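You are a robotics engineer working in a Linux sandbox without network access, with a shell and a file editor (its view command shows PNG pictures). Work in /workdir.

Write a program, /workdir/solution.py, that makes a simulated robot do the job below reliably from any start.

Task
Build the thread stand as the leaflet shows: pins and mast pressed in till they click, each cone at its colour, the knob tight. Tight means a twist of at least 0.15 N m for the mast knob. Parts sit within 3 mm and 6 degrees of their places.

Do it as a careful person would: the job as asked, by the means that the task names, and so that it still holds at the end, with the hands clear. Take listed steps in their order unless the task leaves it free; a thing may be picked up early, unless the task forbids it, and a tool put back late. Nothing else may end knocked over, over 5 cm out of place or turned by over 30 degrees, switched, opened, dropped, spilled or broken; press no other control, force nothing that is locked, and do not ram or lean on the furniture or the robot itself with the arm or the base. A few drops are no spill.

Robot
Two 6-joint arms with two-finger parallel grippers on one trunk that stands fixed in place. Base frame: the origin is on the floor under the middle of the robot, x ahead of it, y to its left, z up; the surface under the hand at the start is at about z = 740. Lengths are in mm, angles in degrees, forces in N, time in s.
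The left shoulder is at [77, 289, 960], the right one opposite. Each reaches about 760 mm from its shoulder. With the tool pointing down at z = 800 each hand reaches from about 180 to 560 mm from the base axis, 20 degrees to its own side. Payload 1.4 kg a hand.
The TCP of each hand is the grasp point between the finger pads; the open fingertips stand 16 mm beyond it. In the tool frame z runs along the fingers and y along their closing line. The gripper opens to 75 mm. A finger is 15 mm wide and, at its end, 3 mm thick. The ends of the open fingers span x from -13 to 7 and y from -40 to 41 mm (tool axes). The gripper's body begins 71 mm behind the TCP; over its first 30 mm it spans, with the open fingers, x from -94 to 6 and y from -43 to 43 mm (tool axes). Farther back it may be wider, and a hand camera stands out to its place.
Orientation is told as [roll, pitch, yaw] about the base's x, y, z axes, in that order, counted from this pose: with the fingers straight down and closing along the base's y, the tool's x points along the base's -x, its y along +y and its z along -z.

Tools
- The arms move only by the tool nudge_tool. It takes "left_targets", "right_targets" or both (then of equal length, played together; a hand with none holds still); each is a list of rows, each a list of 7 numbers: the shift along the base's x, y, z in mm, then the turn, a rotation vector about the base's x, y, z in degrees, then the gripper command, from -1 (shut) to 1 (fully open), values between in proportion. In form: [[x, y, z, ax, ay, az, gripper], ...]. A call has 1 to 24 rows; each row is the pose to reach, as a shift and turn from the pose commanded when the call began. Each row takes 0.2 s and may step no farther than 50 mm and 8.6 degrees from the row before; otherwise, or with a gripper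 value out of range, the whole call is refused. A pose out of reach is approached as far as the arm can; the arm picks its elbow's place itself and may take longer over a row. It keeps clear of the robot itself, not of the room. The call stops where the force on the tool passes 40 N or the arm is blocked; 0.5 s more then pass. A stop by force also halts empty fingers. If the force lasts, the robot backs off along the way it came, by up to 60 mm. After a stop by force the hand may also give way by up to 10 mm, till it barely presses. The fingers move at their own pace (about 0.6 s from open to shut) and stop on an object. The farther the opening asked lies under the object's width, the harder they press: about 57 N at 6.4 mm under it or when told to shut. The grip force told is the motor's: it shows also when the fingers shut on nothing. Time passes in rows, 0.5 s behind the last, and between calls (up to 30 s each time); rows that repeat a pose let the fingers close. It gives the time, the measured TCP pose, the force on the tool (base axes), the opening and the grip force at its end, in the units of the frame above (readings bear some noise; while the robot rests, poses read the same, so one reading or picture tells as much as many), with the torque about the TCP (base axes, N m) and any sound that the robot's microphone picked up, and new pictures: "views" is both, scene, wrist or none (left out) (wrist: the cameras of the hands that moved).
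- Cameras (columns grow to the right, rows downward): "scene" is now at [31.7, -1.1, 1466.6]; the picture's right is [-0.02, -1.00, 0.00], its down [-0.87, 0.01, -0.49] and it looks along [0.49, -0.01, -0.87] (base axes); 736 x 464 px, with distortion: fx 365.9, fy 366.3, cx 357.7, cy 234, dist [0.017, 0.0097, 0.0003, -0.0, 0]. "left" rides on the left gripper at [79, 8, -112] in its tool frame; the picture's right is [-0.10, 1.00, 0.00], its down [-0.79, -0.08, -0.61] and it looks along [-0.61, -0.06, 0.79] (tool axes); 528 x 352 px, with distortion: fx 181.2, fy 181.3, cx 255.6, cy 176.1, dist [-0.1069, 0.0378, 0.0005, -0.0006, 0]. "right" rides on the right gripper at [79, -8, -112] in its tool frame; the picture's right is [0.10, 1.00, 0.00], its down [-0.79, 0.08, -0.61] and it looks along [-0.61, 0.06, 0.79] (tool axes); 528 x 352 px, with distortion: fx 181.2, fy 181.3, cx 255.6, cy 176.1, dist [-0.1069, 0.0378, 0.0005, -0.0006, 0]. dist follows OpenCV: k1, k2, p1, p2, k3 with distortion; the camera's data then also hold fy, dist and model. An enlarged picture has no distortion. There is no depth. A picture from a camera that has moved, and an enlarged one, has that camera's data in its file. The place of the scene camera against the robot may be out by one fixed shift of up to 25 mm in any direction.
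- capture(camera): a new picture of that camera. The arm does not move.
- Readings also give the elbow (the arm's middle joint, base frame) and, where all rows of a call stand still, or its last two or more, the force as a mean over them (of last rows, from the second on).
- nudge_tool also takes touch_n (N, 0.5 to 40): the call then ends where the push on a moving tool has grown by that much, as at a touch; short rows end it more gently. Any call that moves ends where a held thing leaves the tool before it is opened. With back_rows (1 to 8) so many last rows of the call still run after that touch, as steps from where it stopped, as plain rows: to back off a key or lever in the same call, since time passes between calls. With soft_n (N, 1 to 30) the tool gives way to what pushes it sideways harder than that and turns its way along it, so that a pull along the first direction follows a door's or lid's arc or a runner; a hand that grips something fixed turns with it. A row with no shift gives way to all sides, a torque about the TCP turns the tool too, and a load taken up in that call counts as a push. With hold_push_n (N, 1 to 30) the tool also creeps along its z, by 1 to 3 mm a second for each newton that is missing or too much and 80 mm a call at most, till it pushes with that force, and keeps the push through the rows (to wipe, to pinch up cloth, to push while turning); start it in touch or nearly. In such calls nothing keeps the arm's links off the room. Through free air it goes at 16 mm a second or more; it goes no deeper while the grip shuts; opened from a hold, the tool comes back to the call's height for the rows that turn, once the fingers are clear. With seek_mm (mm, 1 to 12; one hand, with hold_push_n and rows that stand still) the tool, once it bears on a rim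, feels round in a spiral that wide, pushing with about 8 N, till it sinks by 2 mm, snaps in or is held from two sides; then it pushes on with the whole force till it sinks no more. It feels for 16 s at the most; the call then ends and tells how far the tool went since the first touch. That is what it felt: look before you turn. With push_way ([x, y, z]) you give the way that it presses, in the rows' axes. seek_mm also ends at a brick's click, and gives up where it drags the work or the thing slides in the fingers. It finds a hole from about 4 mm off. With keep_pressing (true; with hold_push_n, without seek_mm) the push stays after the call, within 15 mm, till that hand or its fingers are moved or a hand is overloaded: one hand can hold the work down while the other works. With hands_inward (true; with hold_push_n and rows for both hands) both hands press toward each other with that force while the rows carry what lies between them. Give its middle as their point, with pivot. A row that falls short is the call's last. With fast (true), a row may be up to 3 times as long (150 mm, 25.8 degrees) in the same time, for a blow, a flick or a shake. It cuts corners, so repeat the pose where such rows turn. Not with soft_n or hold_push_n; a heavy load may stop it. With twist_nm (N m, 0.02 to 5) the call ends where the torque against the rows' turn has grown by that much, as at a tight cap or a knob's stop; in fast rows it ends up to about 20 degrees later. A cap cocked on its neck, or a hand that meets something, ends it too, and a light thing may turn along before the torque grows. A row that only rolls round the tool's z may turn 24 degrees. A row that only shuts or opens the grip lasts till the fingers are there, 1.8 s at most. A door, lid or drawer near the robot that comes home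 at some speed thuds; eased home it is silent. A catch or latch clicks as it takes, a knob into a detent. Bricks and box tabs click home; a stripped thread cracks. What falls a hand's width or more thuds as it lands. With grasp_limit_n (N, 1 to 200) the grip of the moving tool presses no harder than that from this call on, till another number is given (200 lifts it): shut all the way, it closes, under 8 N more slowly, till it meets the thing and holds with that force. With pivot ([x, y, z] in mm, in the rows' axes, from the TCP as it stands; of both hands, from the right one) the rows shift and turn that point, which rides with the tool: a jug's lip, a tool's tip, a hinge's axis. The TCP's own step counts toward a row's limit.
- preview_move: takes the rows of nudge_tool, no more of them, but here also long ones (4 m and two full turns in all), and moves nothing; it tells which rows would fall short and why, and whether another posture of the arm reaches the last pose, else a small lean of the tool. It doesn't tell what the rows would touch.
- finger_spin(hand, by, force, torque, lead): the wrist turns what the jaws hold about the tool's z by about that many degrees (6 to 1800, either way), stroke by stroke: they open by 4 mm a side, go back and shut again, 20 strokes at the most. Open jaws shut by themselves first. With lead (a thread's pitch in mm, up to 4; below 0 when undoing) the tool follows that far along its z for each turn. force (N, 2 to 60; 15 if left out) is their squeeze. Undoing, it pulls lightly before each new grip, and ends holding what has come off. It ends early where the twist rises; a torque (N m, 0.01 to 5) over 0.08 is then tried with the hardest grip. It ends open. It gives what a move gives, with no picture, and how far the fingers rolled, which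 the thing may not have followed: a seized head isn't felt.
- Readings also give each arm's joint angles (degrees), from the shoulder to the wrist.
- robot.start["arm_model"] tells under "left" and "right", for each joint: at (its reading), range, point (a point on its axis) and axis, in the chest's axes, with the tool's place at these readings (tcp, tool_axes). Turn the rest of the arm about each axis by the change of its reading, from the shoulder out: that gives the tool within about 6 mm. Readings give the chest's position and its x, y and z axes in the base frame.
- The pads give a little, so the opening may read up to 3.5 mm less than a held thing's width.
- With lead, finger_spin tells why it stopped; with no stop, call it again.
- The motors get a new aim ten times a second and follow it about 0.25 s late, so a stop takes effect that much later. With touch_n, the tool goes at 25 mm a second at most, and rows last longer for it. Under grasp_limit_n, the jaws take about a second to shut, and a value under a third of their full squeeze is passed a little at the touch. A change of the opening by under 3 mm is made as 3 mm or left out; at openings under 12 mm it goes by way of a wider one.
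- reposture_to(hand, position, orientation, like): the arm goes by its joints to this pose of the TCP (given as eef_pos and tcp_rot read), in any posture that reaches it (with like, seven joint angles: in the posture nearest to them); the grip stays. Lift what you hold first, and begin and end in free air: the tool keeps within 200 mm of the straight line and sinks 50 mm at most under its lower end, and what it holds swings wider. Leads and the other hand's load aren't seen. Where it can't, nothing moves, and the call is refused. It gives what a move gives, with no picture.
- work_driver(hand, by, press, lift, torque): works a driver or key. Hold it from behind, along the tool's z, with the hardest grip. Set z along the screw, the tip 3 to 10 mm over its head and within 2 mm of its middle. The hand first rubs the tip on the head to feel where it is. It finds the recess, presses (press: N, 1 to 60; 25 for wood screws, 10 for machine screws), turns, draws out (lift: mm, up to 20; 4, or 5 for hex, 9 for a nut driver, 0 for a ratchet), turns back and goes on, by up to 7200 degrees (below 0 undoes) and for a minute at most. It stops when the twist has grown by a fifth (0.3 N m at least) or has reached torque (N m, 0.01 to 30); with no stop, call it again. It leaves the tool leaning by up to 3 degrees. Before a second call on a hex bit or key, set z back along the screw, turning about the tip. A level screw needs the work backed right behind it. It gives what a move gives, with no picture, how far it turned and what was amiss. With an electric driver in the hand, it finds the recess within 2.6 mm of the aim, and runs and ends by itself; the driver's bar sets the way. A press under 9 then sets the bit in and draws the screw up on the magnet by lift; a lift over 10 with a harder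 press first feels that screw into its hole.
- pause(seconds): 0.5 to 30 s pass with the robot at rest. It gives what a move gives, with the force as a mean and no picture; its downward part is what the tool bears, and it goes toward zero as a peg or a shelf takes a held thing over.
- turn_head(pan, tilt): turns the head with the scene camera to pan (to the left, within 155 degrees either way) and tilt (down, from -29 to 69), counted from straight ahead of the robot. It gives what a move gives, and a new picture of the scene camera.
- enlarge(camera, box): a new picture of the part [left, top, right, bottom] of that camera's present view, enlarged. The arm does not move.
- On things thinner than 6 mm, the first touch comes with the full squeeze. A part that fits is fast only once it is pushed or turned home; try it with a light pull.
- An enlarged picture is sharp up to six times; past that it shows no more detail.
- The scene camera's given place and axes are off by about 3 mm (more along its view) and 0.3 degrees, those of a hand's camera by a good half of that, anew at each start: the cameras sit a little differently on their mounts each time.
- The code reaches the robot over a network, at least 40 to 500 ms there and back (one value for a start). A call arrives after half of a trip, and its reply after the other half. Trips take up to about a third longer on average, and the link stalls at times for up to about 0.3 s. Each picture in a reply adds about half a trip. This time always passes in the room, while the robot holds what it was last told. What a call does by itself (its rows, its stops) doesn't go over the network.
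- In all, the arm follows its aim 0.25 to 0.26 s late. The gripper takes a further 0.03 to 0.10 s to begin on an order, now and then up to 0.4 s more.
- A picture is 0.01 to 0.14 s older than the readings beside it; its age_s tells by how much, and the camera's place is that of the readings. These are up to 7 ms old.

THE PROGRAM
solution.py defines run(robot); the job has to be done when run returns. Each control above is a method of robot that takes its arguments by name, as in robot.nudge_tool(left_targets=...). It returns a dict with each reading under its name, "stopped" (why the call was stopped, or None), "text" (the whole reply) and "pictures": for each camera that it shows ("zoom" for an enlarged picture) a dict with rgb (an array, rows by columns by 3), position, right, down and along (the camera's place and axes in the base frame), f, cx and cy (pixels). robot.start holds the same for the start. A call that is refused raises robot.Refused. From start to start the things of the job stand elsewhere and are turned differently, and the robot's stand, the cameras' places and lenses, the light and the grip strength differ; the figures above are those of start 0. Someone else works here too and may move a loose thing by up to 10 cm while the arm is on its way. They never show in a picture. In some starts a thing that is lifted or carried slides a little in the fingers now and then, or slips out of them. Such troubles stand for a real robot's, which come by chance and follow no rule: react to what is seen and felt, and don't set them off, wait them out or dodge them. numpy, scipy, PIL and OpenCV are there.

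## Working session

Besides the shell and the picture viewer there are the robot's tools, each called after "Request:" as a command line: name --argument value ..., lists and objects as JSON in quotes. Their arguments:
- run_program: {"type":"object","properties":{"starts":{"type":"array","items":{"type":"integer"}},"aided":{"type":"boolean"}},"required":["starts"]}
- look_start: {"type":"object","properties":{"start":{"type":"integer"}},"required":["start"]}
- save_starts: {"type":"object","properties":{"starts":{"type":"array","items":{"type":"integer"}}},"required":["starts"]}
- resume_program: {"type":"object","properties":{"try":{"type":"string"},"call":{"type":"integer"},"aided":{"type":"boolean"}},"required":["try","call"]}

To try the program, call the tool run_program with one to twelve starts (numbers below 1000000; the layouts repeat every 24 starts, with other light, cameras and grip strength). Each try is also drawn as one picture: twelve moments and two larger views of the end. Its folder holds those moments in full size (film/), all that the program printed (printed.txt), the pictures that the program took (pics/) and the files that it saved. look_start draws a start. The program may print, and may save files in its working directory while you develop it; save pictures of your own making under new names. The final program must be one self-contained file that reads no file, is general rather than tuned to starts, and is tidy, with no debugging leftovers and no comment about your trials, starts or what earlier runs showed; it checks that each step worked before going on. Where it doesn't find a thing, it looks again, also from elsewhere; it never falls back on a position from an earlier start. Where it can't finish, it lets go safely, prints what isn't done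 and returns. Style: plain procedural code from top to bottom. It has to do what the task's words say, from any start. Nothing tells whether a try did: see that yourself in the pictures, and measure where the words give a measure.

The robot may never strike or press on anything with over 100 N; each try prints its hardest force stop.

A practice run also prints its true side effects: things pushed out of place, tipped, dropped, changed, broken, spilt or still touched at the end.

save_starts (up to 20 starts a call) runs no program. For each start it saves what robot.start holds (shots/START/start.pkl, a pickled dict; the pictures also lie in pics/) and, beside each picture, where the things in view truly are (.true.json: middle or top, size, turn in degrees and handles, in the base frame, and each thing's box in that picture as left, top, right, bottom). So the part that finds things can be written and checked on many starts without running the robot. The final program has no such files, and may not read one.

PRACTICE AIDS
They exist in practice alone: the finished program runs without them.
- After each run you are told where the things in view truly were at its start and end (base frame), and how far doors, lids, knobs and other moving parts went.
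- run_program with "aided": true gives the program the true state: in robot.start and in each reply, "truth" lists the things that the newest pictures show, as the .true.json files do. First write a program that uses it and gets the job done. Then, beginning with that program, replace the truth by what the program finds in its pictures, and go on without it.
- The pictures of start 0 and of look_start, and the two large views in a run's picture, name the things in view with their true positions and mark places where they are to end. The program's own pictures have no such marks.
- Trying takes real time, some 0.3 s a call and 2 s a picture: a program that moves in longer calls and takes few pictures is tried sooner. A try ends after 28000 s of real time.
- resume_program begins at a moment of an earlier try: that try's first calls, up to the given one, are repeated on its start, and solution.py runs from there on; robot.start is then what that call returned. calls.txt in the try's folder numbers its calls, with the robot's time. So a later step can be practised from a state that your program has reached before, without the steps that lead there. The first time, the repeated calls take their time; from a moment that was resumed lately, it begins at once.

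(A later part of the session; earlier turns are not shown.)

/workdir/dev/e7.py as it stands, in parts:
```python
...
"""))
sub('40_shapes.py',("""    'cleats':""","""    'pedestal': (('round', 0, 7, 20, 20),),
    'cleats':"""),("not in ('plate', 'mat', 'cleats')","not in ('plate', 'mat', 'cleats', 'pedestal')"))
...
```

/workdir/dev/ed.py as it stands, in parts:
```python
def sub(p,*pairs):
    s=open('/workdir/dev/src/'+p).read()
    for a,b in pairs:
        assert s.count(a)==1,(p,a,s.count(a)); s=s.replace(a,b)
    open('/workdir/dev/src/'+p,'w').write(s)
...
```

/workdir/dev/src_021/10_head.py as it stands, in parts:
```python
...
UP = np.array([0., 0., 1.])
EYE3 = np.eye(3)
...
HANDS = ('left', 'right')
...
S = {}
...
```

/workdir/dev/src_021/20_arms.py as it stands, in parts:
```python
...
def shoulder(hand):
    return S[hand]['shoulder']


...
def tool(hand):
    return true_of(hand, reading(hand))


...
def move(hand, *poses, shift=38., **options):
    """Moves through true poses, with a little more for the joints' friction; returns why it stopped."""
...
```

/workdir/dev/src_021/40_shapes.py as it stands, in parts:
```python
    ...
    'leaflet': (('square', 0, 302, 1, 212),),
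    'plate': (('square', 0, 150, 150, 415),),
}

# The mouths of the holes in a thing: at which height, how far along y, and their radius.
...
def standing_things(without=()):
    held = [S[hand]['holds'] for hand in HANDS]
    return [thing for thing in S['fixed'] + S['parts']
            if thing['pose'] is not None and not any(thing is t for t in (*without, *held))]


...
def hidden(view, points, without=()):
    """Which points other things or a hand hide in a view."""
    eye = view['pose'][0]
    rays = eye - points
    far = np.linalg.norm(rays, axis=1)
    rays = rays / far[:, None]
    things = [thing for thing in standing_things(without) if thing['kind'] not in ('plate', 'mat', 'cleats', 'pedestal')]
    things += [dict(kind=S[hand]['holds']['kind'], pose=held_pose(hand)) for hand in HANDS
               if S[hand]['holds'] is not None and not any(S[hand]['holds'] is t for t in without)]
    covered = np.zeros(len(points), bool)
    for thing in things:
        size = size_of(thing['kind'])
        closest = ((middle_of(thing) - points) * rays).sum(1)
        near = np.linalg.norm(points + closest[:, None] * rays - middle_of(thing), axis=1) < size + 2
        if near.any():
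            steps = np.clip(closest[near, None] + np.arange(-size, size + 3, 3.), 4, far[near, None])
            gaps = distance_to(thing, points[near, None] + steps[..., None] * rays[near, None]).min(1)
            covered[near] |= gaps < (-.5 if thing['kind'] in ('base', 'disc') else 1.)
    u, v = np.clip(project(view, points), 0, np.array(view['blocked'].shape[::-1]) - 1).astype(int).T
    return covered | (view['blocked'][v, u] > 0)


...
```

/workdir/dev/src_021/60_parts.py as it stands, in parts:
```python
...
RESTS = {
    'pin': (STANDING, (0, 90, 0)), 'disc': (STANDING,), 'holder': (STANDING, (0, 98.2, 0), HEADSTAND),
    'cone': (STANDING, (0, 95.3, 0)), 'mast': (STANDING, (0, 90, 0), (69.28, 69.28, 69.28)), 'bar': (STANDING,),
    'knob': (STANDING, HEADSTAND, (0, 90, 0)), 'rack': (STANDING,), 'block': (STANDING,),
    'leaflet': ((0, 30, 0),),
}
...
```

```bash
cd /workdir/dev; cat src/85_survey.py src/88_knob.py src/90_job.py
```

```text
# ---------------------------------------------------------------- keeping track of the parts

SURE = .68


def find(view, thing, first=False):
    """Searches a view for a thing; steel parts are likelier to stand than to lie."""
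    kind = thing['kind']
    lift = PEDESTAL if kind in ('disc', 'bar') and not thing['handled'] else 0.
    score = search(view, thing, (STANDING,), lift) if kind in STEEL else 0.
    if score < SURE and not (first and kind in STEEL):
        standing = thing['pose']
        lying = search(view, thing, RESTS[kind][kind in STEEL:], lift)
        thing['pose'], score = (thing['pose'], lying) if lying >= score else (standing, score)
    note('found', thing, view, score)  #DEV
    return score


def inspect(thing):
    """Checks a thing's pose in a close-up of the head camera, and makes it exact.

    A part that was felt to go home counts as there unless it shows elsewhere.
    """
    view = close_up('scene', hull_of(thing), 40)
    steady = thing['kind'] in STEEL and is_upright(thing)
    before = thing['pose']  #DEV
    score, share = score_fit(view, thing, np.ones(6) if steady else resting_spread(thing, 2.), 3.5)
    note('say', 'inspect', tint_of(thing), score, share, difference(thing['pose'], before), thing['home'])  #DEV
    note('view', 'inspect', view, [thing])  #DEV
    if thing['home']:
        score = max(score, share + .15, .6)
    if score < SURE:
        pose, again = thing['pose'], find(view, thing)
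        if again < score + .1:
            thing['pose'] = pose
        else:
            score, thing['home'] = again, thing['home'] and length(thing['pose'][0] - pose[0]) < 6
    thing.update(exact=True, score=score, seen=None)
    if score < .5:
        thing['pose'] = None


def survey(kind):
    """Brings the poses of all loose things up to date, and those of one kind of part exactly."""
    for hand in HANDS:
        park(hand)
    view = close_up('scene', [on_base(x, y, -20)[0] for x in (-300, 230) for y in (-480, 480)], 0)
    balance(view)
    loose = [thing for thing in S['fixed'] + S['parts'] if thing['kind'] in RESTS and not thing['done']]
    for thing in loose:
        if thing['kind'] == kind and thing['pose'] is not None and not thing['exact']:
            inspect(thing)
        if thing['pose'] is not None and thing['seen'] and (evidence(view, thing) or 0) < .7 * thing['seen'] - .05:
            note('say', 'lost', tint_of(thing), thing['seen'], evidence(view, thing))  #DEV
            thing['pose'] = None
    for thing in loose:
        if thing['pose'] is None:
            score = find(enlarged('scene') if thing['kind'] == 'leaflet' else view, thing, thing['kind'] != kind)
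            thing.update(score=score, exact=False)
            if thing['kind'] == kind and thing['pose'] is not None:
                inspect(thing)
    for thing in loose:
        thing['seen'] = thing['pose'] and evidence(view, thing)
    note('view', 'survey', view, loose)  #DEV


def lookout(hand, spot):
    """A pose from which a hand's camera sees a spot well clear of the fingers."""
    eye, axes = S[hand]['mount']
    ray = unit(axes @ [0, -.5, 1])
    poses = []
    for tilt, height in itertools.product(range(-15, 41, 5), (990, 1030, 1070)):
        turned = leaning(heading(spot - shoulder(hand)), tilt)
        sight = turned @ ray
        poses.append((spot + sight * (height - spot[2]) / sight[2] - turned @ eye, turned))
    return within_reach(hand, max(poses, key=lambda pose: min(reach_margin(hand, pose), 25) + 30 * -(pose[1] @ ray)[2]))


def hunt(thing):
    """Looks for a thing with the hand cameras, first where something like it was seen or where it left the hand."""
    spots = [on_base(x, y, MAT - DECK)[0] for y in (-130, -390, 130, 390) for x in (110, -50, -200)]
    if thing['last_seen'] is not None:
        spots.sort(key=lambda spot: length(spot - thing['last_seen']))
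    if thing['pose'] is not None:
        spots.insert(0, middle_of(thing))
    for spot in spots:
        hand = min(HANDS, key=lambda side: length(spot - shoulder(side)))
        park(other(hand))
        travel(hand, lookout(hand, spot))
        locate(hand)
        if find(close_up(hand, spot, 110), thing) > .52:
            view = close_up(hand, hull_of(thing), 40)
            found = find(view, thing) > .6
            note('view', 'hunt', view, [thing])  #DEV
            if found:
                thing.update(score=1., exact=True, seen=None)
                return
    thing['pose'] = None


# ---------------------------------------------------------------- the guide bar and the knob

KNOB_SEAT, KNOB_THREAD, KNOB_WIDTH = 156.3, 5.5, 25.
TIGHT = .3  # N m, twice what is asked


def part(kind):
    return next(thing for thing in S['parts'] if thing['kind'] == kind)


def bar_seat():
    return on_base(0, 0, KNOB_SEAT - height_of('bar'))


def bar_turn():
    """How far the head camera sees the guide bar turned from its place, as the play on the mast allows."""
    bar, (place, axes) = part('bar'), bar_seat()
    view = close_up('scene', hull_of(bar), 30)
    starts = [(place, about_z(yaw) @ axes) for yaw in range(-12, 13, 2)]
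    share = refit(bar, [view], (), starts, np.zeros((1, 3)), (1, 1, .2, .3, .3, 1.5))
    yaw = wrapped(heading(bar['pose'][1][:, 0]) - heading(axes[:, 0]), 180)
    note('say', 'bar turn', yaw, share, bar['pose'][0] - place)  #DEV
    note('view', 'bar', view, [bar])  #DEV
    if share < FAIR:
        raise Trouble('the guide bar is not in its place')
    return yaw


def straighten_bar(limit):
    """If the guide bar is turned by more than a limit, pushes its nearer end in line; returns whether it was."""
    yaw = bar_turn()
    if abs(yaw) < limit:
        return False
    spot, ahead = on_base(-9, 110 * np.sign(yaw), KNOB_SEAT - 5)[0], S['base'][1][:, 0]
    ways = []
    for hand, swerve, tilt in itertools.product(HANDS, range(-40, 41, 10), (30, 40, 50)):
        axes = leaning(heading(ahead) + swerve, tilt)
        poses = [(spot - axes @ [-9, 0, 16] - back * ahead + up * UP, axes) for back, up in ((30, 35), (30, 0), (0, 0))]
        ways.append((min(reach_margin(hand, stacked(poses)).min(), 25) - abs(swerve) / 4 - tilt / 5, hand, poses))
    _, hand, (above, behind, pushed) = max(ways, key=lambda way: way[0])
    S[hand]['grip'] = grip_for(2)
    travel(hand, above)
    locate(hand)
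    settle(hand, behind, 1.5)
    locate(hand)
    move(hand, pushed, shift=3., rest=2)
    note('state', hand, 'pushed the bar', pushed)  #DEV
    move(hand, behind, above, shift=10.)
    park(hand)
    bar_turn()
    return True


def longest_stroke():
    """The hand that can best turn the seated knob, and the tool's poses along a clockwise stroke.

    A tilted hand has the lowest corner of its pads under the knob's rim, so that they bear on all of it.
    """
    turns = np.array([about_z(yaw) for yaw in range(360, -360, -6)])
    seats = (np.tile(on_base(0, 0, KNOB_SEAT)[0], (len(turns), 1)), turns)
    best = (-np.inf, None, None)
    for hand, tilt in itertools.product(HANDS, range(0, 46, 5)):
        axes = leaning(0, tilt)
        poses = compose(seats, ([-7 * np.cos(np.radians(2 * tilt)), 0, 4.5] - axes @ [5, 0, 16], axes))
        free = np.minimum(reach_margin(hand, poses), reach_margin(hand, raised(poses, 30))) > 10
        if free.any():
            points, radii = arm_points(hand, (poses[0][free], poses[1][free]), np.full(free.sum(), 40.))
            free[free] = gaps(points, radii, S['fixed'], 20.) > 15
        first, last = max(np.flatnonzero(np.diff(np.r_[0, free, 0])).reshape(-1, 2), key=np.ptp, default=(0, 0))
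        spare = max(0, last - first - 26) // 2
        first, last = first + spare, last - spare
        if 6 * (last - first) - tilt > best[0] and last - first > 4:
            best = (6 * (last - first) - tilt, hand, [(poses[0][k], poses[1][k]) for k in range(first, last)])
    if best[1] is None:
        raise Trouble('no hand can turn the knob')
    return best[1:]


def nearest_of(hand, stroke):
    return int(np.argmin([length(difference(tool(hand), pose)[3:]) for pose in stroke]))


def grip_knob(hand, stroke, force):
    """Goes back along a stroke to its start and shuts the fingers; returns whether the knob is between them."""
    for _ in range(2):
        if opening(hand) < KNOB_WIDTH - 5:
            lift(hand, 22)
        set_opening(hand, KNOB_WIDTH + 2 * SPARE)
        move(hand, *stroke[nearest_of(hand, stroke)::-1], shift=12.)
        locate(hand)
        settle(hand, stroke[0], 1.2)
        set_opening(hand, 0, grasp_limit_n=force)
        note('state', hand, 'shut', stroke[0])  #DEV
        if abs(opening(hand) - KNOB_WIDTH) < 4:
            return True
    return False


def twist(hand):
    return S['reading'][hand + '_ft_torque'][2]


def tighten(hand, stroke, friction):
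    """Grips the knob anew and turns it on in small steps; returns whether it came tight within that stroke."""
    for pose in rows_to(stroke[0], stroke[-1], angle=3.1) if grip_knob(hand, stroke, 45) else ():
        drive(hand, [joints_for(hand, pose)[0]])
        note('state', hand, f'tighten {friction}', pose)  #DEV
        if twist(hand) - friction > TIGHT or abs(opening(hand) - KNOB_WIDTH) > 4:
            return abs(opening(hand) - KNOB_WIDTH) <= 4
    return False


def screw(height):
    """Screws the knob down from a height, stroke by stroke; returns whether it came tight in two grips running.

    The poses of a stroke lie 6 degrees apart, and the thread's pitch is 1 mm.
    """
    hand, seated = longest_stroke()
    S[hand]['grip'] = grip_for(KNOB_WIDTH + 2 * SPARE)
    for end in (seated[-1], seated[0]):
        travel(hand, raised(end, height + 28))
        locate(hand)
    frictions, tight = [], False
    for _ in range(int(60 * (height + 2) / (len(seated) - 1)) + 4):
        stroke = [raised(pose, max(height, 0) - k / 40) for k, pose in enumerate(seated)]
        if not grip_knob(hand, stroke, 30):
            break
        stopped = move(hand, *stroke[1:], twist_nm=.2)
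        height -= nearest_of(hand, stroke) / 60
        note('state', hand, f'stroke {height:.1f}', stroke[nearest_of(hand, stroke)])  #DEV
        friction = max(np.median(frictions or [.1]), 0)
        if stopped or height < -1.2 or (height < 1 and twist(hand) - friction > .15):
            tight = tighten(hand, stroke[:6], friction) and tighten(hand, stroke[:5], friction)
        elif height > 1:
            frictions.append(twist(hand))
        if tight:
            break
    set_opening(hand, KNOB_WIDTH + 2 * SPARE, grasp_limit_n=200)
    lift(hand, 30, 10.)
    park(hand)
    return tight


def knob_height():
    """How far above its seat the head camera sees the knob; None if it is not on the mast."""
    knob, view = part('knob'), close_up('scene', on_base(0, 0, KNOB_SEAT + 12)[0], 50)
    best = (.5, None)
    for height in (0, 2, 4, 6):
        knob['pose'] = on_base(0, 0, KNOB_SEAT + height)
        score, _ = score_fit(view, knob, (.3, 1, 2, .3, .3, .1), 2.5)
        if score > best[0]:
            best = (score, knob['pose'][0][2] - DECK - KNOB_SEAT)
    note('say', 'knob height', *best)  #DEV
    knob['pose'] = None if best[1] is None else on_base(0, 0, KNOB_SEAT + best[1])
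    return best[1]


# ---------------------------------------------------------------- the job

def is_known(thing):
    return thing['pose'] is not None and (thing['score'] > SURE or thing['home'])


def is_at(thing, goal):
    """Whether a thing is at a goal: pins and mast count only once they have clicked."""
    if not is_known(thing) or not is_upright(thing) or (thing['kind'] in STEEL and not thing['home']):
        return False
    miss = thing['pose'][0] - goal[0]
    return length(miss[:2]) < (3.5 if thing['kind'] in ('bar', 'knob') else 8) and abs(miss[2]) < 7


def choose(parts, goals):
    """The cheapest next move; strays on the base go first, and goals that are listed first are preferred."""
    strays = [thing for thing in parts if ground(middle_of(thing)) == DECK]
    best, limit = None, np.inf
    for group in (strays, parts):
        for rank, (colour, goal) in enumerate(goals):
            for thing in sorted(group, key=lambda thing: not is_upright(thing)):
                if thing.get('colour') == colour and (colour or rank == 0 or best is None):
                    step = plan(thing, goal, limit - 1.5 * rank)
                    if step is not None:
                        best, limit = step, step['cost'] + 1.5 * rank
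        if best is not None:
            break
    return best


def assemble(kind, goals):
    """Brings parts of a kind to their goals, each of which is a colour (or None) and a pose."""
    for _ in range(5 * len(goals) + 8):
        survey(kind)
        parts = [thing for thing in S['parts'] if thing['kind'] == kind]
        for thing, (colour, goal) in itertools.product(parts, goals):
            if not thing['done'] and thing.get('colour') == colour and is_at(thing, goal):
                note('say', 'DONE', tint_of(thing), thing['pose'][0] - goal[0])  #DEV
                thing.update(done=True, pose=goal)
                goals = [entry for entry in goals if entry[1] is not goal]
        if not goals:
            return
        parts = [thing for thing in parts if not thing['done']]
        dropped = [thing for thing in parts if not is_known(thing) and thing['handled'] and not thing['hunts']]
        step = None if dropped else choose([thing for thing in parts if is_known(thing)], goals)
        if step is None:
            thing = min(dropped or parts, key=lambda thing: (is_known(thing), thing['hunts']))
            thing['hunts'] += 1
            if thing['hunts'] > 2:
                raise Trouble(f'a {kind} is out of reach' if is_known(thing) else f'a {kind} is not to be found')
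            note('say', 'HUNT', tint_of(thing))  #DEV
            hunt(thing)
            continue
        note('plan', step)  #DEV
        try:
            take(step)
            put(step)
        except (Trouble, S['robot'].Refused) as trouble:
            note('say', 'TROUBLE', trouble)  #DEV
            recover(step)
        step['thing'].update(exact=False, seen=None, hunts=0)
    raise Trouble(f'a {kind} is not in its place')


def begin(robot):
    S.clear()
    S.update(robot=robot, reading=robot.start, fixed=[], parts=[], grey={}, heard='')
    S['robot'] = Spy(robot)  #DEV
    start_arms()
    S['fixed'].append(dict(kind='plate', pose=((shoulder('left') + shoulder('right')) / 2 - [58, 0, 217], EYE3)))
    for hand in HANDS:
        place, axes = tool(hand)
        move(hand, (np.r_[place[0] - 20, place[1], 1005], axes))
        park(hand)
    find_base()
    S['fixed'] += [dict(kind=kind) for kind in FIXTURES]
    S['parts'] = [dict(kind='cone', colour=colour) for colour in COLOURS]
    S['parts'] += [dict(kind=kind) for kind in ['knob', 'bar'] + ['disc'] * 4 + ['mast'] + ['pin'] * 4 + ['holder'] * 4]
    for thing in S['fixed'][-3:] + S['parts']:
        thing.update(pose=None, exact=False, seen=None, score=0., last_seen=None,
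                     handled=False, home=False, done=False, failures=0, hunts=0)
    survey(None)
    S['fixed'] += [dict(kind='pedestal', pose=raised(thing['pose'], -PEDESTAL))
                   for thing in S['parts'] if thing['kind'] == 'disc' and thing['pose'] is not None]
    for hand in HANDS:
        calibrate(hand)


def fasten_knob():
    """Sets the knob on the mast and screws it tight over a guide bar that is in line."""
    height = None
    for _ in range(5):
        if height is None:
            part('knob')['done'] = False
            assemble('knob', [(None, on_base(0, 0, KNOB_SEAT + KNOB_THREAD))])
            height = KNOB_THREAD
            straighten_bar(2.5)
        tight = screw(height)
        height = knob_height()
        if not straighten_bar(4.5) and tight and height is not None and height < 2:
            return
    raise Trouble('the knob does not come tight over a straight guide bar')


def check_cones():
    """Looks once more at the cones, which cover the other parts."""
    for thing in S['parts']:
        if thing['kind'] == 'cone':
            goal = thing['pose']
            inspect(thing)
            if not is_at(thing, goal):
                raise Trouble(f'the {thing["colour"]} cone is no longer in its place')


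def run(robot):
    left = ['pins', 'felt discs', 'holders', 'cones', 'mast', 'guide bar', 'knob', 'last check']
    try:
        begin(robot)
        holes = [on_base(0, y) for y in PIN_HOLES]
        felt = height_of('disc')
        for kind, goals in (('pin', [(None, raised(hole, -SOCKET)) for hole in holes]),
                            ('disc', [(None, hole) for hole in holes[::-1]]),
                            ('holder', [(None, raised(hole, felt)) for hole in holes]),
                            ('cone', [(colour, raised(hole, felt)) for colour, hole in zip(S['labels'], holes)][::-1]),
                            ('mast', [(None, on_base(0, 0, -SOCKET))]),
                            ('bar', [(None, bar_seat())])):
            assemble(kind, goals)
            left.pop(0)
        fasten_knob()
        left.pop(0)
        check_cones()
        print('The thread stand is built.')
    except (Trouble, robot.Refused) as trouble:
        for hand in HANDS:
            if S[hand]['holds'] is not None:
                let_go(hand)
        print(f'Stopped: {trouble}. Not done: {", ".join(left)}.')
        note('say', 'STOPPED', trouble, left)  #DEV
```

```bash
cd /workdir/dev; cat mock.py; cat ed.py; cat src/05_dev.py; cat build.sh lg.sh seg.sh; cat x0.py; cat off.py
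```

```text
"""perfect-kinematics mock: exercises planning and motion code without pictures"""
import p1, off
from p1 import *
G=off.__dict__; YAW=[]; TW=[]
class Mock:
    Refused=Exception
    def __init__(s): s.cmd={h:reading(h) for h in HANDS}; s.r=dict(S['reading']); s.rows=0; s.calls=0; s.low=99
    def nudge_tool(s,views=None,**kw):
        h='left' if 'left_targets' in kw else 'right'; rows=np.array(kw[h+'_targets']); assert 1<=len(rows)<=24
        prev=s.cmd[h]
        for row in rows:
            p=displaced(s.cmd[h],row[:6]); d=difference(p,prev); assert length(d[:3])<=50 and length(d[3:])<=8.6,d; prev=p
            m=reach_margin(h,p)
            if m<-5 and m<s.low: s.low=m; print('    out of reach',h,p[0],m,joints_for(h,p))
        s.cmd[h]=p; R=p[1]@DOWN; s.rows+=len(rows); s.calls+=1
        s.r[h+'_eef_pos']=p[0]; s.r[h+'_tcp_rot']=np.degrees([np.arctan2(R[2,1],R[2,2]),-np.arcsin(R[2,0]),np.arctan2(R[1,0],R[0,0])])
        w=37.5*(rows[-1][6]+1); s.r[h+'_gripper_width']=w if w>0 else S['w']-1
        s.r.update(stopped=None,text='heard: snap' if S[h]['holds'] and S[h]['holds']['kind'] in STEEL and held_pose(h,p)[0][2]<759 else ''); return dict(s.r)
def nt(what,*a):
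    if what=='travel' and (a[3]<0 or V): print('    travel',*a)
    if what=='say' and a[0] in('TROUBLE','replan'): print('   ',*a)
    if what=='plan': S['w']=a[0]['width']; print('  ',tint_of(a[0]['thing']),desc(a[0]),end='\n' if V else '')
def sv(kind):
    for h in HANDS: park(h)
def hunt_(t): raise Trouble('hunt '+t['kind'])
G.update(find_mount=lambda *a:None,note=nt,locate=lambda h,l=False:dict(located=True),measure_held=lambda h,l=False:True,sight=lambda *a:None,bar_turn=lambda:YAW.pop() if YAW else 0,knob_height=lambda:0,twist=lambda h:(TW.append(1),.5*(len(TW)>40))[1],balance=lambda v:S['grey'].update(left=1,right=1),close_up=lambda *a:None,fit_thing=lambda t,*a:(t['pose'],1),evidence=lambda *a:1,survey=sv,hunt=hunt_,JOINT_PLAY=np.zeros(6))
V='v' in sys.argv
if __name__=='__main__':
  for n in [int(a) for a in sys.argv[1:] if a!='v']:
    world(n); S.update(grey={},heard=''); S['robot']=m=Mock(); print('==',n); t0=time.time()
    for t in S['parts']: t.update(score=1,view=None)
    for h in HANDS: park(h); calibrate(h)
    try:
        assemble('pin',[(None,on_base(0,y,-12)) for y in PIN_HOLES])
        assemble('disc',[(None,on_base(0,y,0)) for y in PIN_HOLES[::-1]])
        assemble('holder',[(None,on_base(0,y,4.8)) for y in PIN_HOLES])
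        assemble('cone',[(c,on_base(0,y,4.8)) for c,y in zip(S['labels'],PIN_HOLES)][::-1])
        assemble('mast',[(None,on_base(0,0,-12))]); assemble('bar',[(None,on_base(0,0,148.3))]); YAW[:]=[0,0,0,-5,0,5]; TW.clear(); S['w']=25; fasten_knob()
    except Trouble as e: print('TROUBLE',e)
    print('\n  rows',m.rows,'calls',m.calls,'cpu',round(time.time()-t0))
def sub(p,*pairs):
    s=open('/workdir/dev/src/'+p).read()
    for a,b in pairs:
        assert s.count(a)==1,(p,a,s.count(a)); s=s.replace(a,b)
    open('/workdir/dev/src/'+p,'w').write(s)
def cut(p,name,new):
    import re
    s=open('/workdir/dev/src/'+p).read(); m=re.search(r'^def '+name+r'\(.*?(?=\n\n\n|\Z)',s,re.S|re.M); assert m,name
    open('/workdir/dev/src/'+p,'w').write((s[:m.start()]+new.strip('\n')+s[m.end():]).rstrip('\n')+'\n')
import pickle, time
import numpy as np, cv2
np.set_printoptions(precision=1, suppress=True, linewidth=220)
LOGF = []
def log(*a):
    if not LOGF: LOGF.append(open('log.txt', 'w'))
    t = S.get('reading', {}).get('time', 0)
    print(f'[{S.get("calls",0)} {t:.0f}s]', *[round(float(x), 2) if isinstance(x, (float, np.floating)) else x for x in a], file=LOGF[0], flush=True)
def dump(name, view, *edge_sets):
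    im = np.ascontiguousarray(view['rgb'][:, :, ::-1])
    for k, e in enumerate(edge_sets):
        if len(e):
            for p in project(view, e[:, :3]): cv2.circle(im, tuple(np.round(np.clip(p,-999,9999)).astype(int)), 1 if k else 0, [(255, 0, 255), (0, 255, 0), (0, 0, 255)][k % 3], -1)
    cv2.imwrite(f'{S.get("calls",0):04d}_{name}.jpg', im, [1, 88])
def drawn(thing, view, pose=None):
    t = thing if pose is None else dict(thing, pose=pose)
    e = placed(outline(t, view['pose'][0], 3), t['pose']); return e[visible(view, e, [thing])]
def pack(v):
    if v is None: return None
    if 'jpg' not in v: v['jpg'] = cv2.imencode('.jpg', v['rgb'], [1, 96])[1]
    if 'blocked' in v and 'png' not in v: v['png'] = cv2.imencode('.png', v['blocked'])[1]
    return {k: x for k, x in v.items() if k not in ('image', 'hsv', 'even', 'rgb', 'blocked')}
def unpack(v):
    if v is None: return None
    v = dict(v); v['rgb'] = cv2.imdecode(v['jpg'], 1); v['image'] = cv2.GaussianBlur(v['rgb'].astype(np.float32) / 255, (0, 0), .6)
    v['blocked'] = cv2.imdecode(v['png'], 0) if 'png' in v else hand_mask(v) if v.get('camera') in HANDS and not isinstance(S[v['camera']]['holds'], int) else np.zeros(v['rgb'].shape[:2], np.uint8)
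    return v
def keep(name, view, **more):
    ix = lambda t: next((i for i, p in enumerate(S['parts']) if p is t), None)
    light = lambda t: {k: (pack(x) if k == 'view' else x) for k, x in t.items()}
    st = {k: S[k] for k in S if k not in ('robot', 'truth', 'second')}
    st['fixed'] = [light(t) for t in S['fixed']]; st['parts'] = [light(t) for t in S['parts']]; st['head'] = pack(S['head'])
    st['reading'] = {k: x for k, x in S['reading'].items() if k not in ('pictures', 'arm_model')}
    for h in HANDS: st[h] = dict(S[h], holds=ix(S[h]['holds']), lens=pack(S[h]['lens']))
    if 'thing' in more: more['thing'] = ix(more['thing'])
    if 'second' in more: more['second'] = pack(more['second'])
    pickle.dump(dict(S=st, view=pack(view), **more), open(f'{S.get("calls",0):04d}_{name}.pkl', 'wb'))
def restore(data, robot=None):
    d = pickle.load(open(data, 'rb')) if isinstance(data, str) else pickle.loads(data); S.clear(); S.update(d['S']); S['head'] = unpack(S['head'])
    for t in S['fixed'] + S['parts']:
        t['view'] = unpack(t.get('view'))
        for k, x in dict(last_seen=None, handled=False, home=False, done=False, failures=0, hunts=0).items(): t.setdefault(k, x)
    for h in HANDS: S[h]['lens'] = unpack(S[h]['lens']); S[h]['holds'] = None if S[h]['holds'] is None else S['parts'][S[h]['holds']]
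    S['second'] = unpack(d.get('second'))
    if robot is not None: S['robot'] = Spy(robot)
    return unpack(d['view']), (S['parts'][d['thing']] if d.get('thing') is not None else None)
def note(what, *a):
    if what in ('settle', 'travel', 'say'): log(what, *a)
    if what == 'locate':
        view, edges, spread, x, share, count = a
        log('locate', view['camera'], 'WIDE' if spread > 1 else '', x, share, count)
    if what == 'located' and not a[0]['located']: log('locate FAILED'); dump('nolocate', a[0], marks_in(a[0]))
    if what == 'before':
        name, thing, views = a; S['was'] = thing['pose']
        keep(name, views[0], thing=thing, **({'second': views[1]} if name == 'held' and len(views) > 1 else {}))
    if what == 'after':
        name, thing, views, share, hand = a; t = inverse(tool(hand)) if name == 'held' else (np.zeros(3), EYE3)
        log(name, tint_of(thing), difference(compose(t, thing['pose']), compose(t, S['was'])), share, 'ev', evidence(views[0], thing), 'w', opening(hand))
        for k, view in enumerate(views[:1 + (name == 'held')]): dump(name + 'H' * k, view, drawn(thing, view, S['was']), drawn(thing, view))
    if what == 'state': state(*a)
    if what == 'look':
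        hand, thing = a
        if thing['kind'] in STEEL: p = held_pose(hand); v = close_up(hand, p[0], 30); dump('gauge', v, drawn(thing, v, p))
    if what == 'press':
        hand, force, goal, give = a; r = S['reading']; q = read_angles(hand)
        state(hand, f'press {force}', goal)
        _, J = jacobian(lambda x: difference(forward(hand, x), forward(hand, q)), q)
        tau = np.degrees(J[:3].T @ r[hand + '_force']) / 1000 + J[3:].T @ r[hand + '_ft_torque']
        log('   lead', joints(hand, S[hand]['command'])[0] - q, 'tau', tau, 'off', q - joints_for(hand, goal)[0])
    if what == 'plan':
        m = a[0]; h = m['hand']
        one = lambda t: f"tilt {np.degrees(np.arccos(-t[1][2,2])):.0f} margin {reach_margin(h,t):.0f} J {joints_for(h,t)[0].round()}"
        log('==== PLAN', tint_of(m['thing']), h, m['cost'], 'from', (m['thing']['pose'][0] - S['base'][0]).round(), 'up' if is_upright(m['thing']) else 'LYING', 'to', (m['place'][0] - S['base'][0]).round(), 'last' if m['last'] else 'VIA', 'grip', compose(inverse(m['thing']['pose']), m['take'])[0], one(m['take']), '>', one(m['give']), f'cpu {time.process_time():.0f}')
    if what == 'found':
        thing, view, score = a; log('found', tint_of(thing), score, *([(thing['pose'][0] - S['base'][0]).round(), thing['pose'][1][:, 2]] if thing['pose'] else []))
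    if what == 'view':
        name, view, things = a; dump(name, view, *[np.vstack([drawn(t, view) for t in things if t['pose'] is not None] + [np.zeros((0, 12))])]); keep(name, view)
class Spy:
    def __init__(s, robot): s.r = robot; s.start = robot.start; s.Refused = robot.Refused
    def __getattr__(s, name):
        def call(**kw):
            S['calls'] = S.get('calls', 0) + 1
            r = getattr(s.r, name)(**kw)
            if name == 'nudge_tool':
                with open('trace.pkl', 'ab') as f: pickle.dump((S['calls'], kw, {k: x for k, x in r.items() if k not in ('pictures', 'text', 'truth')}, {h: (S[h]['command'], S[h]['shoulder']) for h in HANDS}), f)
            if 'truth' in r: S['truth'] = r['truth']
            known = ('time', 'left_', 'right_', 'chest', 'head', 'left joints', 'right joints')
            extra = [l for l in r['text'].split('\n') if not l.startswith(known)]
            if name != 'enlarge' and (extra or r['stopped']): log('  SAYS', name, r['stopped'], '|', ' | '.join(l for l in extra if not r['stopped'] or r['stopped'] not in l))
            return r
        return call
def state(hand, tag='', goal=None):
    r = S['reading']; t = tool(hand)
    log(tag, hand, 'at', t[0], 'miss' if goal else '', difference(t, goal) if goal else '', 'F', r[hand + '_force'], 'T', r[hand + '_ft_torque'], 'w', r[hand + '_gripper_width'], 'g', r[hand + '_grip_force'])
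#!/bin/bash
# build.sh main.py : dev build;  build.sh final : clean build
cd /workdir/dev
if [ "$1" = final ]; then cat src/[1-9]*.py | grep -v '#DEV' > ../solution.py
else cat src/10_head.py src/05_dev.py $(ls src/[2-9]*.py) "$@" > ../solution.py; fi
python3 -m py_compile ../solution.py; rm -rf ../__pycache__
#!/bin/bash
# lg.sh RUN : short story of a run
grep -E "PLAN|TROUBLE|DONE|STOPPED|lost|FAILED|SAYS.*(passed|left the|slip|thud|crack|blocked|heard: [^s])|knob height" /workdir/runs/$1/log.txt | sed -E 's/ margin [0-9-]+ J \[[^]]*\]//g; s/==== PLAN/P/; s/ grip \[[^]]*\]//; s/ cpu.*//; s/say //; s/  +/ /g; s/SAYS nudge_tool //' | cut -c1-${2:-170}
#!/bin/bash
# seg.sh RUN lo hi [width]
awk -v lo=$2 -v hi=$3 '{n=substr($1,2)+0} n>=lo && n<=hi' /workdir/runs/$1/log.txt | grep -v -E "^\S+ \S+ +(lead|travel)|None \| stops so far" | sed -E 's/ +/ /g; s/stops so far.*//; s/\[ /[/g; s/ \]/]/g; s/; the commanded pose[^|]*//; s/SAYS nudge_tool //; s/the force on the tool changed by as much as was asked/TOUCH/; s/ \((left|right) hand\)//; s/ T \[[^]]*\]//; s/ at \[[^]]*\]//; s/ (left|right) / /' | cut -c1-${4:-170}
"""offline harness: from off import *"""
import sys,glob,pickle,os
sys.path.insert(0,'/workdir/dev')
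from mont import mont
for f in ['/workdir/dev/src/10_head.py','/workdir/dev/src/05_dev.py']+sorted(glob.glob('/workdir/dev/src/[2-9]*.py')):
    exec(compile(open(f).read(),f,'exec'))
def log(*a): print(*a)
class Fake:
    def __init__(s,start): s.start=start
def load_start(n):
    st=pickle.load(open(f'/workdir/shots/{n%24}/start.pkl','rb'))
    S.clear(); S.update(robot=Fake(st),reading=st,fixed=[],parts=[],head_error=np.zeros(6)); start_arms(); return st
def survey(n):
    load_start(n); d=pickle.load(open(f'/workdir/runs/006_start{n}/survey.pkl','rb'))
    b=[t for t in d['truth'] if t['name']=='thread guide bar'][0]['centre']; S['true_base']=(np.array([b[0]+170,b[1]-10,769.]),EYE3)
    S['head']=d['scene']; vs=[view_of(p,'scene') for p in d['tiles']+d['close']]
    whole=view_of(d['scene'],'scene')
    S['base']=spot_base(whole); fit_base([whole],(10,10,3,15,.1,.1),(7,5,4,3,2,2))
    for v in vs: v['pose']=displaced(camera_pose(v),S['head_error'])
    S['labels']=('yellow','green','red','blue')
    sh=fit_base(vs[:8],(5,5,1,8,.25,.25),(8,6,4,3,2,1.5),S['labels'])
    for v in vs+[whole]: v['pose']=displaced(camera_pose(v),S['head_error'])
    S['marks']=placed(base_edges(S['labels']),S['base'])
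    S['fixed']=[dict(kind='mat',pose=on_base(-70,0,TABLE-DECK)),dict(kind='cleats',pose=on_base(-9.5,0,MAT-DECK)),dict(kind='base',pose=on_base(-9.5,0,MAT-DECK))]
    return d,vs,whole
def from_truth(p): return compose(compose(S['base'],inverse(S['true_base'])),(np.array(p,float),EYE3))
def draw(view,*sets,box=None,k=1):
    im=np.ascontiguousarray(view['rgb'][:,:,::-1]); o=np.zeros(2)
    if box is not None:
        px=project(view,box); o=np.maximum(px.min(0)-12,0).astype(int); e=(px.max(0)+12).astype(int); im=im[o[1]:e[1],o[0]:e[0]]
        k=min(520/im.shape[0],600/im.shape[1])
    im=cv2.resize(im,None,fx=k,fy=k,interpolation=cv2.INTER_CUBIC)
    for i,e in enumerate(sets):
        for p in project(view,e[:,:3]): cv2.circle(im,tuple(np.round(np.clip((p-o+.5)*k-.5,-999,9999)).astype(int)),1,[(255,0,255),(0,255,0),(0,0,255)][i%3],-1)
    return im
def revive(v):
    v=dict(v); v['image']=cv2.GaussianBlur(v['rgb'].astype(np.float32)/255,(0,0),.6); return v
def over(n):
    load_start(n); d=pickle.load(open(f'/workdir/runs/011_start{n}/over.pkl','rb')); S.update(d['S']); S['grey']={}
    d['whole']=revive(d['whole']); d['over']=revive(d['over']); d['close']=[(t,revive(v)) for t,v in d['close']]; balance(d['over']); return d
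```

```bash
cd /workdir/dev; cat p1.py; cat > e1.py <<'EOF'
from ed import *
sub('40_shapes.py',("""    'plate': (('square', 0, 150, 150, 415),),
""","""    'plate': (('square', 0, 150, 150, 415),),
    'shoulder': (('round', 0, 130, 80, 80),),
"""),
("""    things = [thing for thing in standing_things(without) if thing['kind'] not in ('plate', 'mat', 'cleats', 'pedestal')]
""","""    things = [thing for thing in standing_things(without) if thing['kind'] in (*RESTS, 'base')]
"""))
sub('90_job.py',("""    for hand in HANDS:
        place, axes = tool(hand)
        move(hand""","""    S['fixed'] += [dict(kind='shoulder', pose=(shoulder(hand) - 67 * UP, EYE3)) for hand in HANDS]
    for hand in HANDS:
        place, axes = tool(hand)
        move(hand"""))
EOF
python3 e1.py
```

```text
from off import *
import json,time
def world(n):
    load_start(n); T={}
    for c in ('scene','left','right'):
        for t in json.load(open(f'/workdir/shots/{n}/pics/000_{c}.true.json'))['things']: T[(t['name'],tuple(t['centre']))]=t
    b=[t for t in T.values() if 'bar' in t['name']][0]['centre']; S['base']=(np.array([b[0]+170,b[1]-10,769.]),EYE3); S['labels']=('yellow','green','red','blue')
    S['fixed']=[dict(kind='mat',pose=on_base(-70,0,TABLE-DECK)),dict(kind='cleats',pose=on_base(-9.5,0,MAT-DECK)),dict(kind='base',pose=on_base(-9.5,0,MAT-DECK)),
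      dict(kind='plate',pose=(np.array([2,0,743.]),EYE3)),dict(kind='rack',pose=on_base(55,-280,-18)),dict(kind='block',pose=on_base(-190,-310,-18)),dict(kind='leaflet',pose=(on_base(140,0,-29)[0],turn([0,30,0])))]
    P=[dict(kind='pin',pose=on_base(55,-212.5-45*k,-18)) for k in range(4)]+[dict(kind='mast',pose=on_base(-190,-310,-18)),dict(kind='bar',pose=on_base(-170,10,-10))]
    P+=[dict(kind='disc',pose=on_base(x,y,-10)) for x in(-195,-110) for y in(240,325)]
    for t in T.values():
        k=t['name'].split()[-1]
        if k in('cone','holder'):
            c=np.array(t['centre']); p=dict(kind=k)
            if k=='cone': p['colour']=t['name'].split()[0]
            if t['tilt']>30:
                yaw=(t['yaw']+90 if k=='holder' else heading(c-S['base'][0]-[60,325,0])*.5)
                p['pose']=resting_pose(k,about_z(yaw)@turn(RESTS[k][1]),np.r_[c[:2],TABLE])
            else: p['pose']=(np.r_[c[:2],t['foot_top_z'][0]],EYE3)
            P.append(p)
    P.append(dict(kind='knob',pose=on_base(-110,-185,-18)))
    S['parts']=P
    for p in P: p.update(last_seen=None, handled=False, home=False, done=False, failures=0, hunts=0)
def desc(m):
    def one(t):
        a=joints_for(m['hand'],t)[0]; return f"t{np.degrees(np.arccos(-t[1][2,2])):.0f}m{reach_margin(m['hand'],t):.0f}"
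    return f"{m['hand'][0].upper()}{m['cost']:.0f}({one(m['take'])}>{one(m['give'])}{'' if m['last'] else ' via' if m['place'][1][2,2]>.9 else ' LAY'})"
if __name__=='__main__':
  for n in map(int,sys.argv[1:]):
    world(n); t0=time.time(); print('==',n,S['base'][0])
    for kind,z,ys in (('pin',-12,PIN_HOLES),('disc',0,PIN_HOLES[::-1]),('holder',4.8,PIN_HOLES),('cone',4.8,PIN_HOLES[::-1]),('mast',-12,(0,)),('bar',148.3,(0,)),('knob',162,(0,))):
        ys=list(ys); o=[]; cnt=0
        while ys and cnt<14:
            cnt+=1; best=None
            for rank,y in enumerate(ys if kind=='cone' else ys[:1]):
                for p in sorted(S['parts'],key=lambda p:not is_upright(p)):
                    if p['kind']==kind and not p.get('done') and (kind!='cone' or p['colour']==S['labels'][PIN_HOLES.index(y)]):
                        m=plan(p,on_base(0,y,z),best['rank']-1.5*rank if best else np.inf)
                        if m: best=dict(m,y=y,rank=m['cost']+1.5*rank)
            if not best: o.append('FAIL'); y=ys.pop(0); continue
            o.append(f"{best['y']:.0f}"+desc(best)); best['thing']['pose']=best['place']
            if best['last']: best['thing']['done']=True; ys.remove(best['y'])
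        print('  ',kind,' '.join(o),f'[{time.time()-t0:.0f}s]')
```

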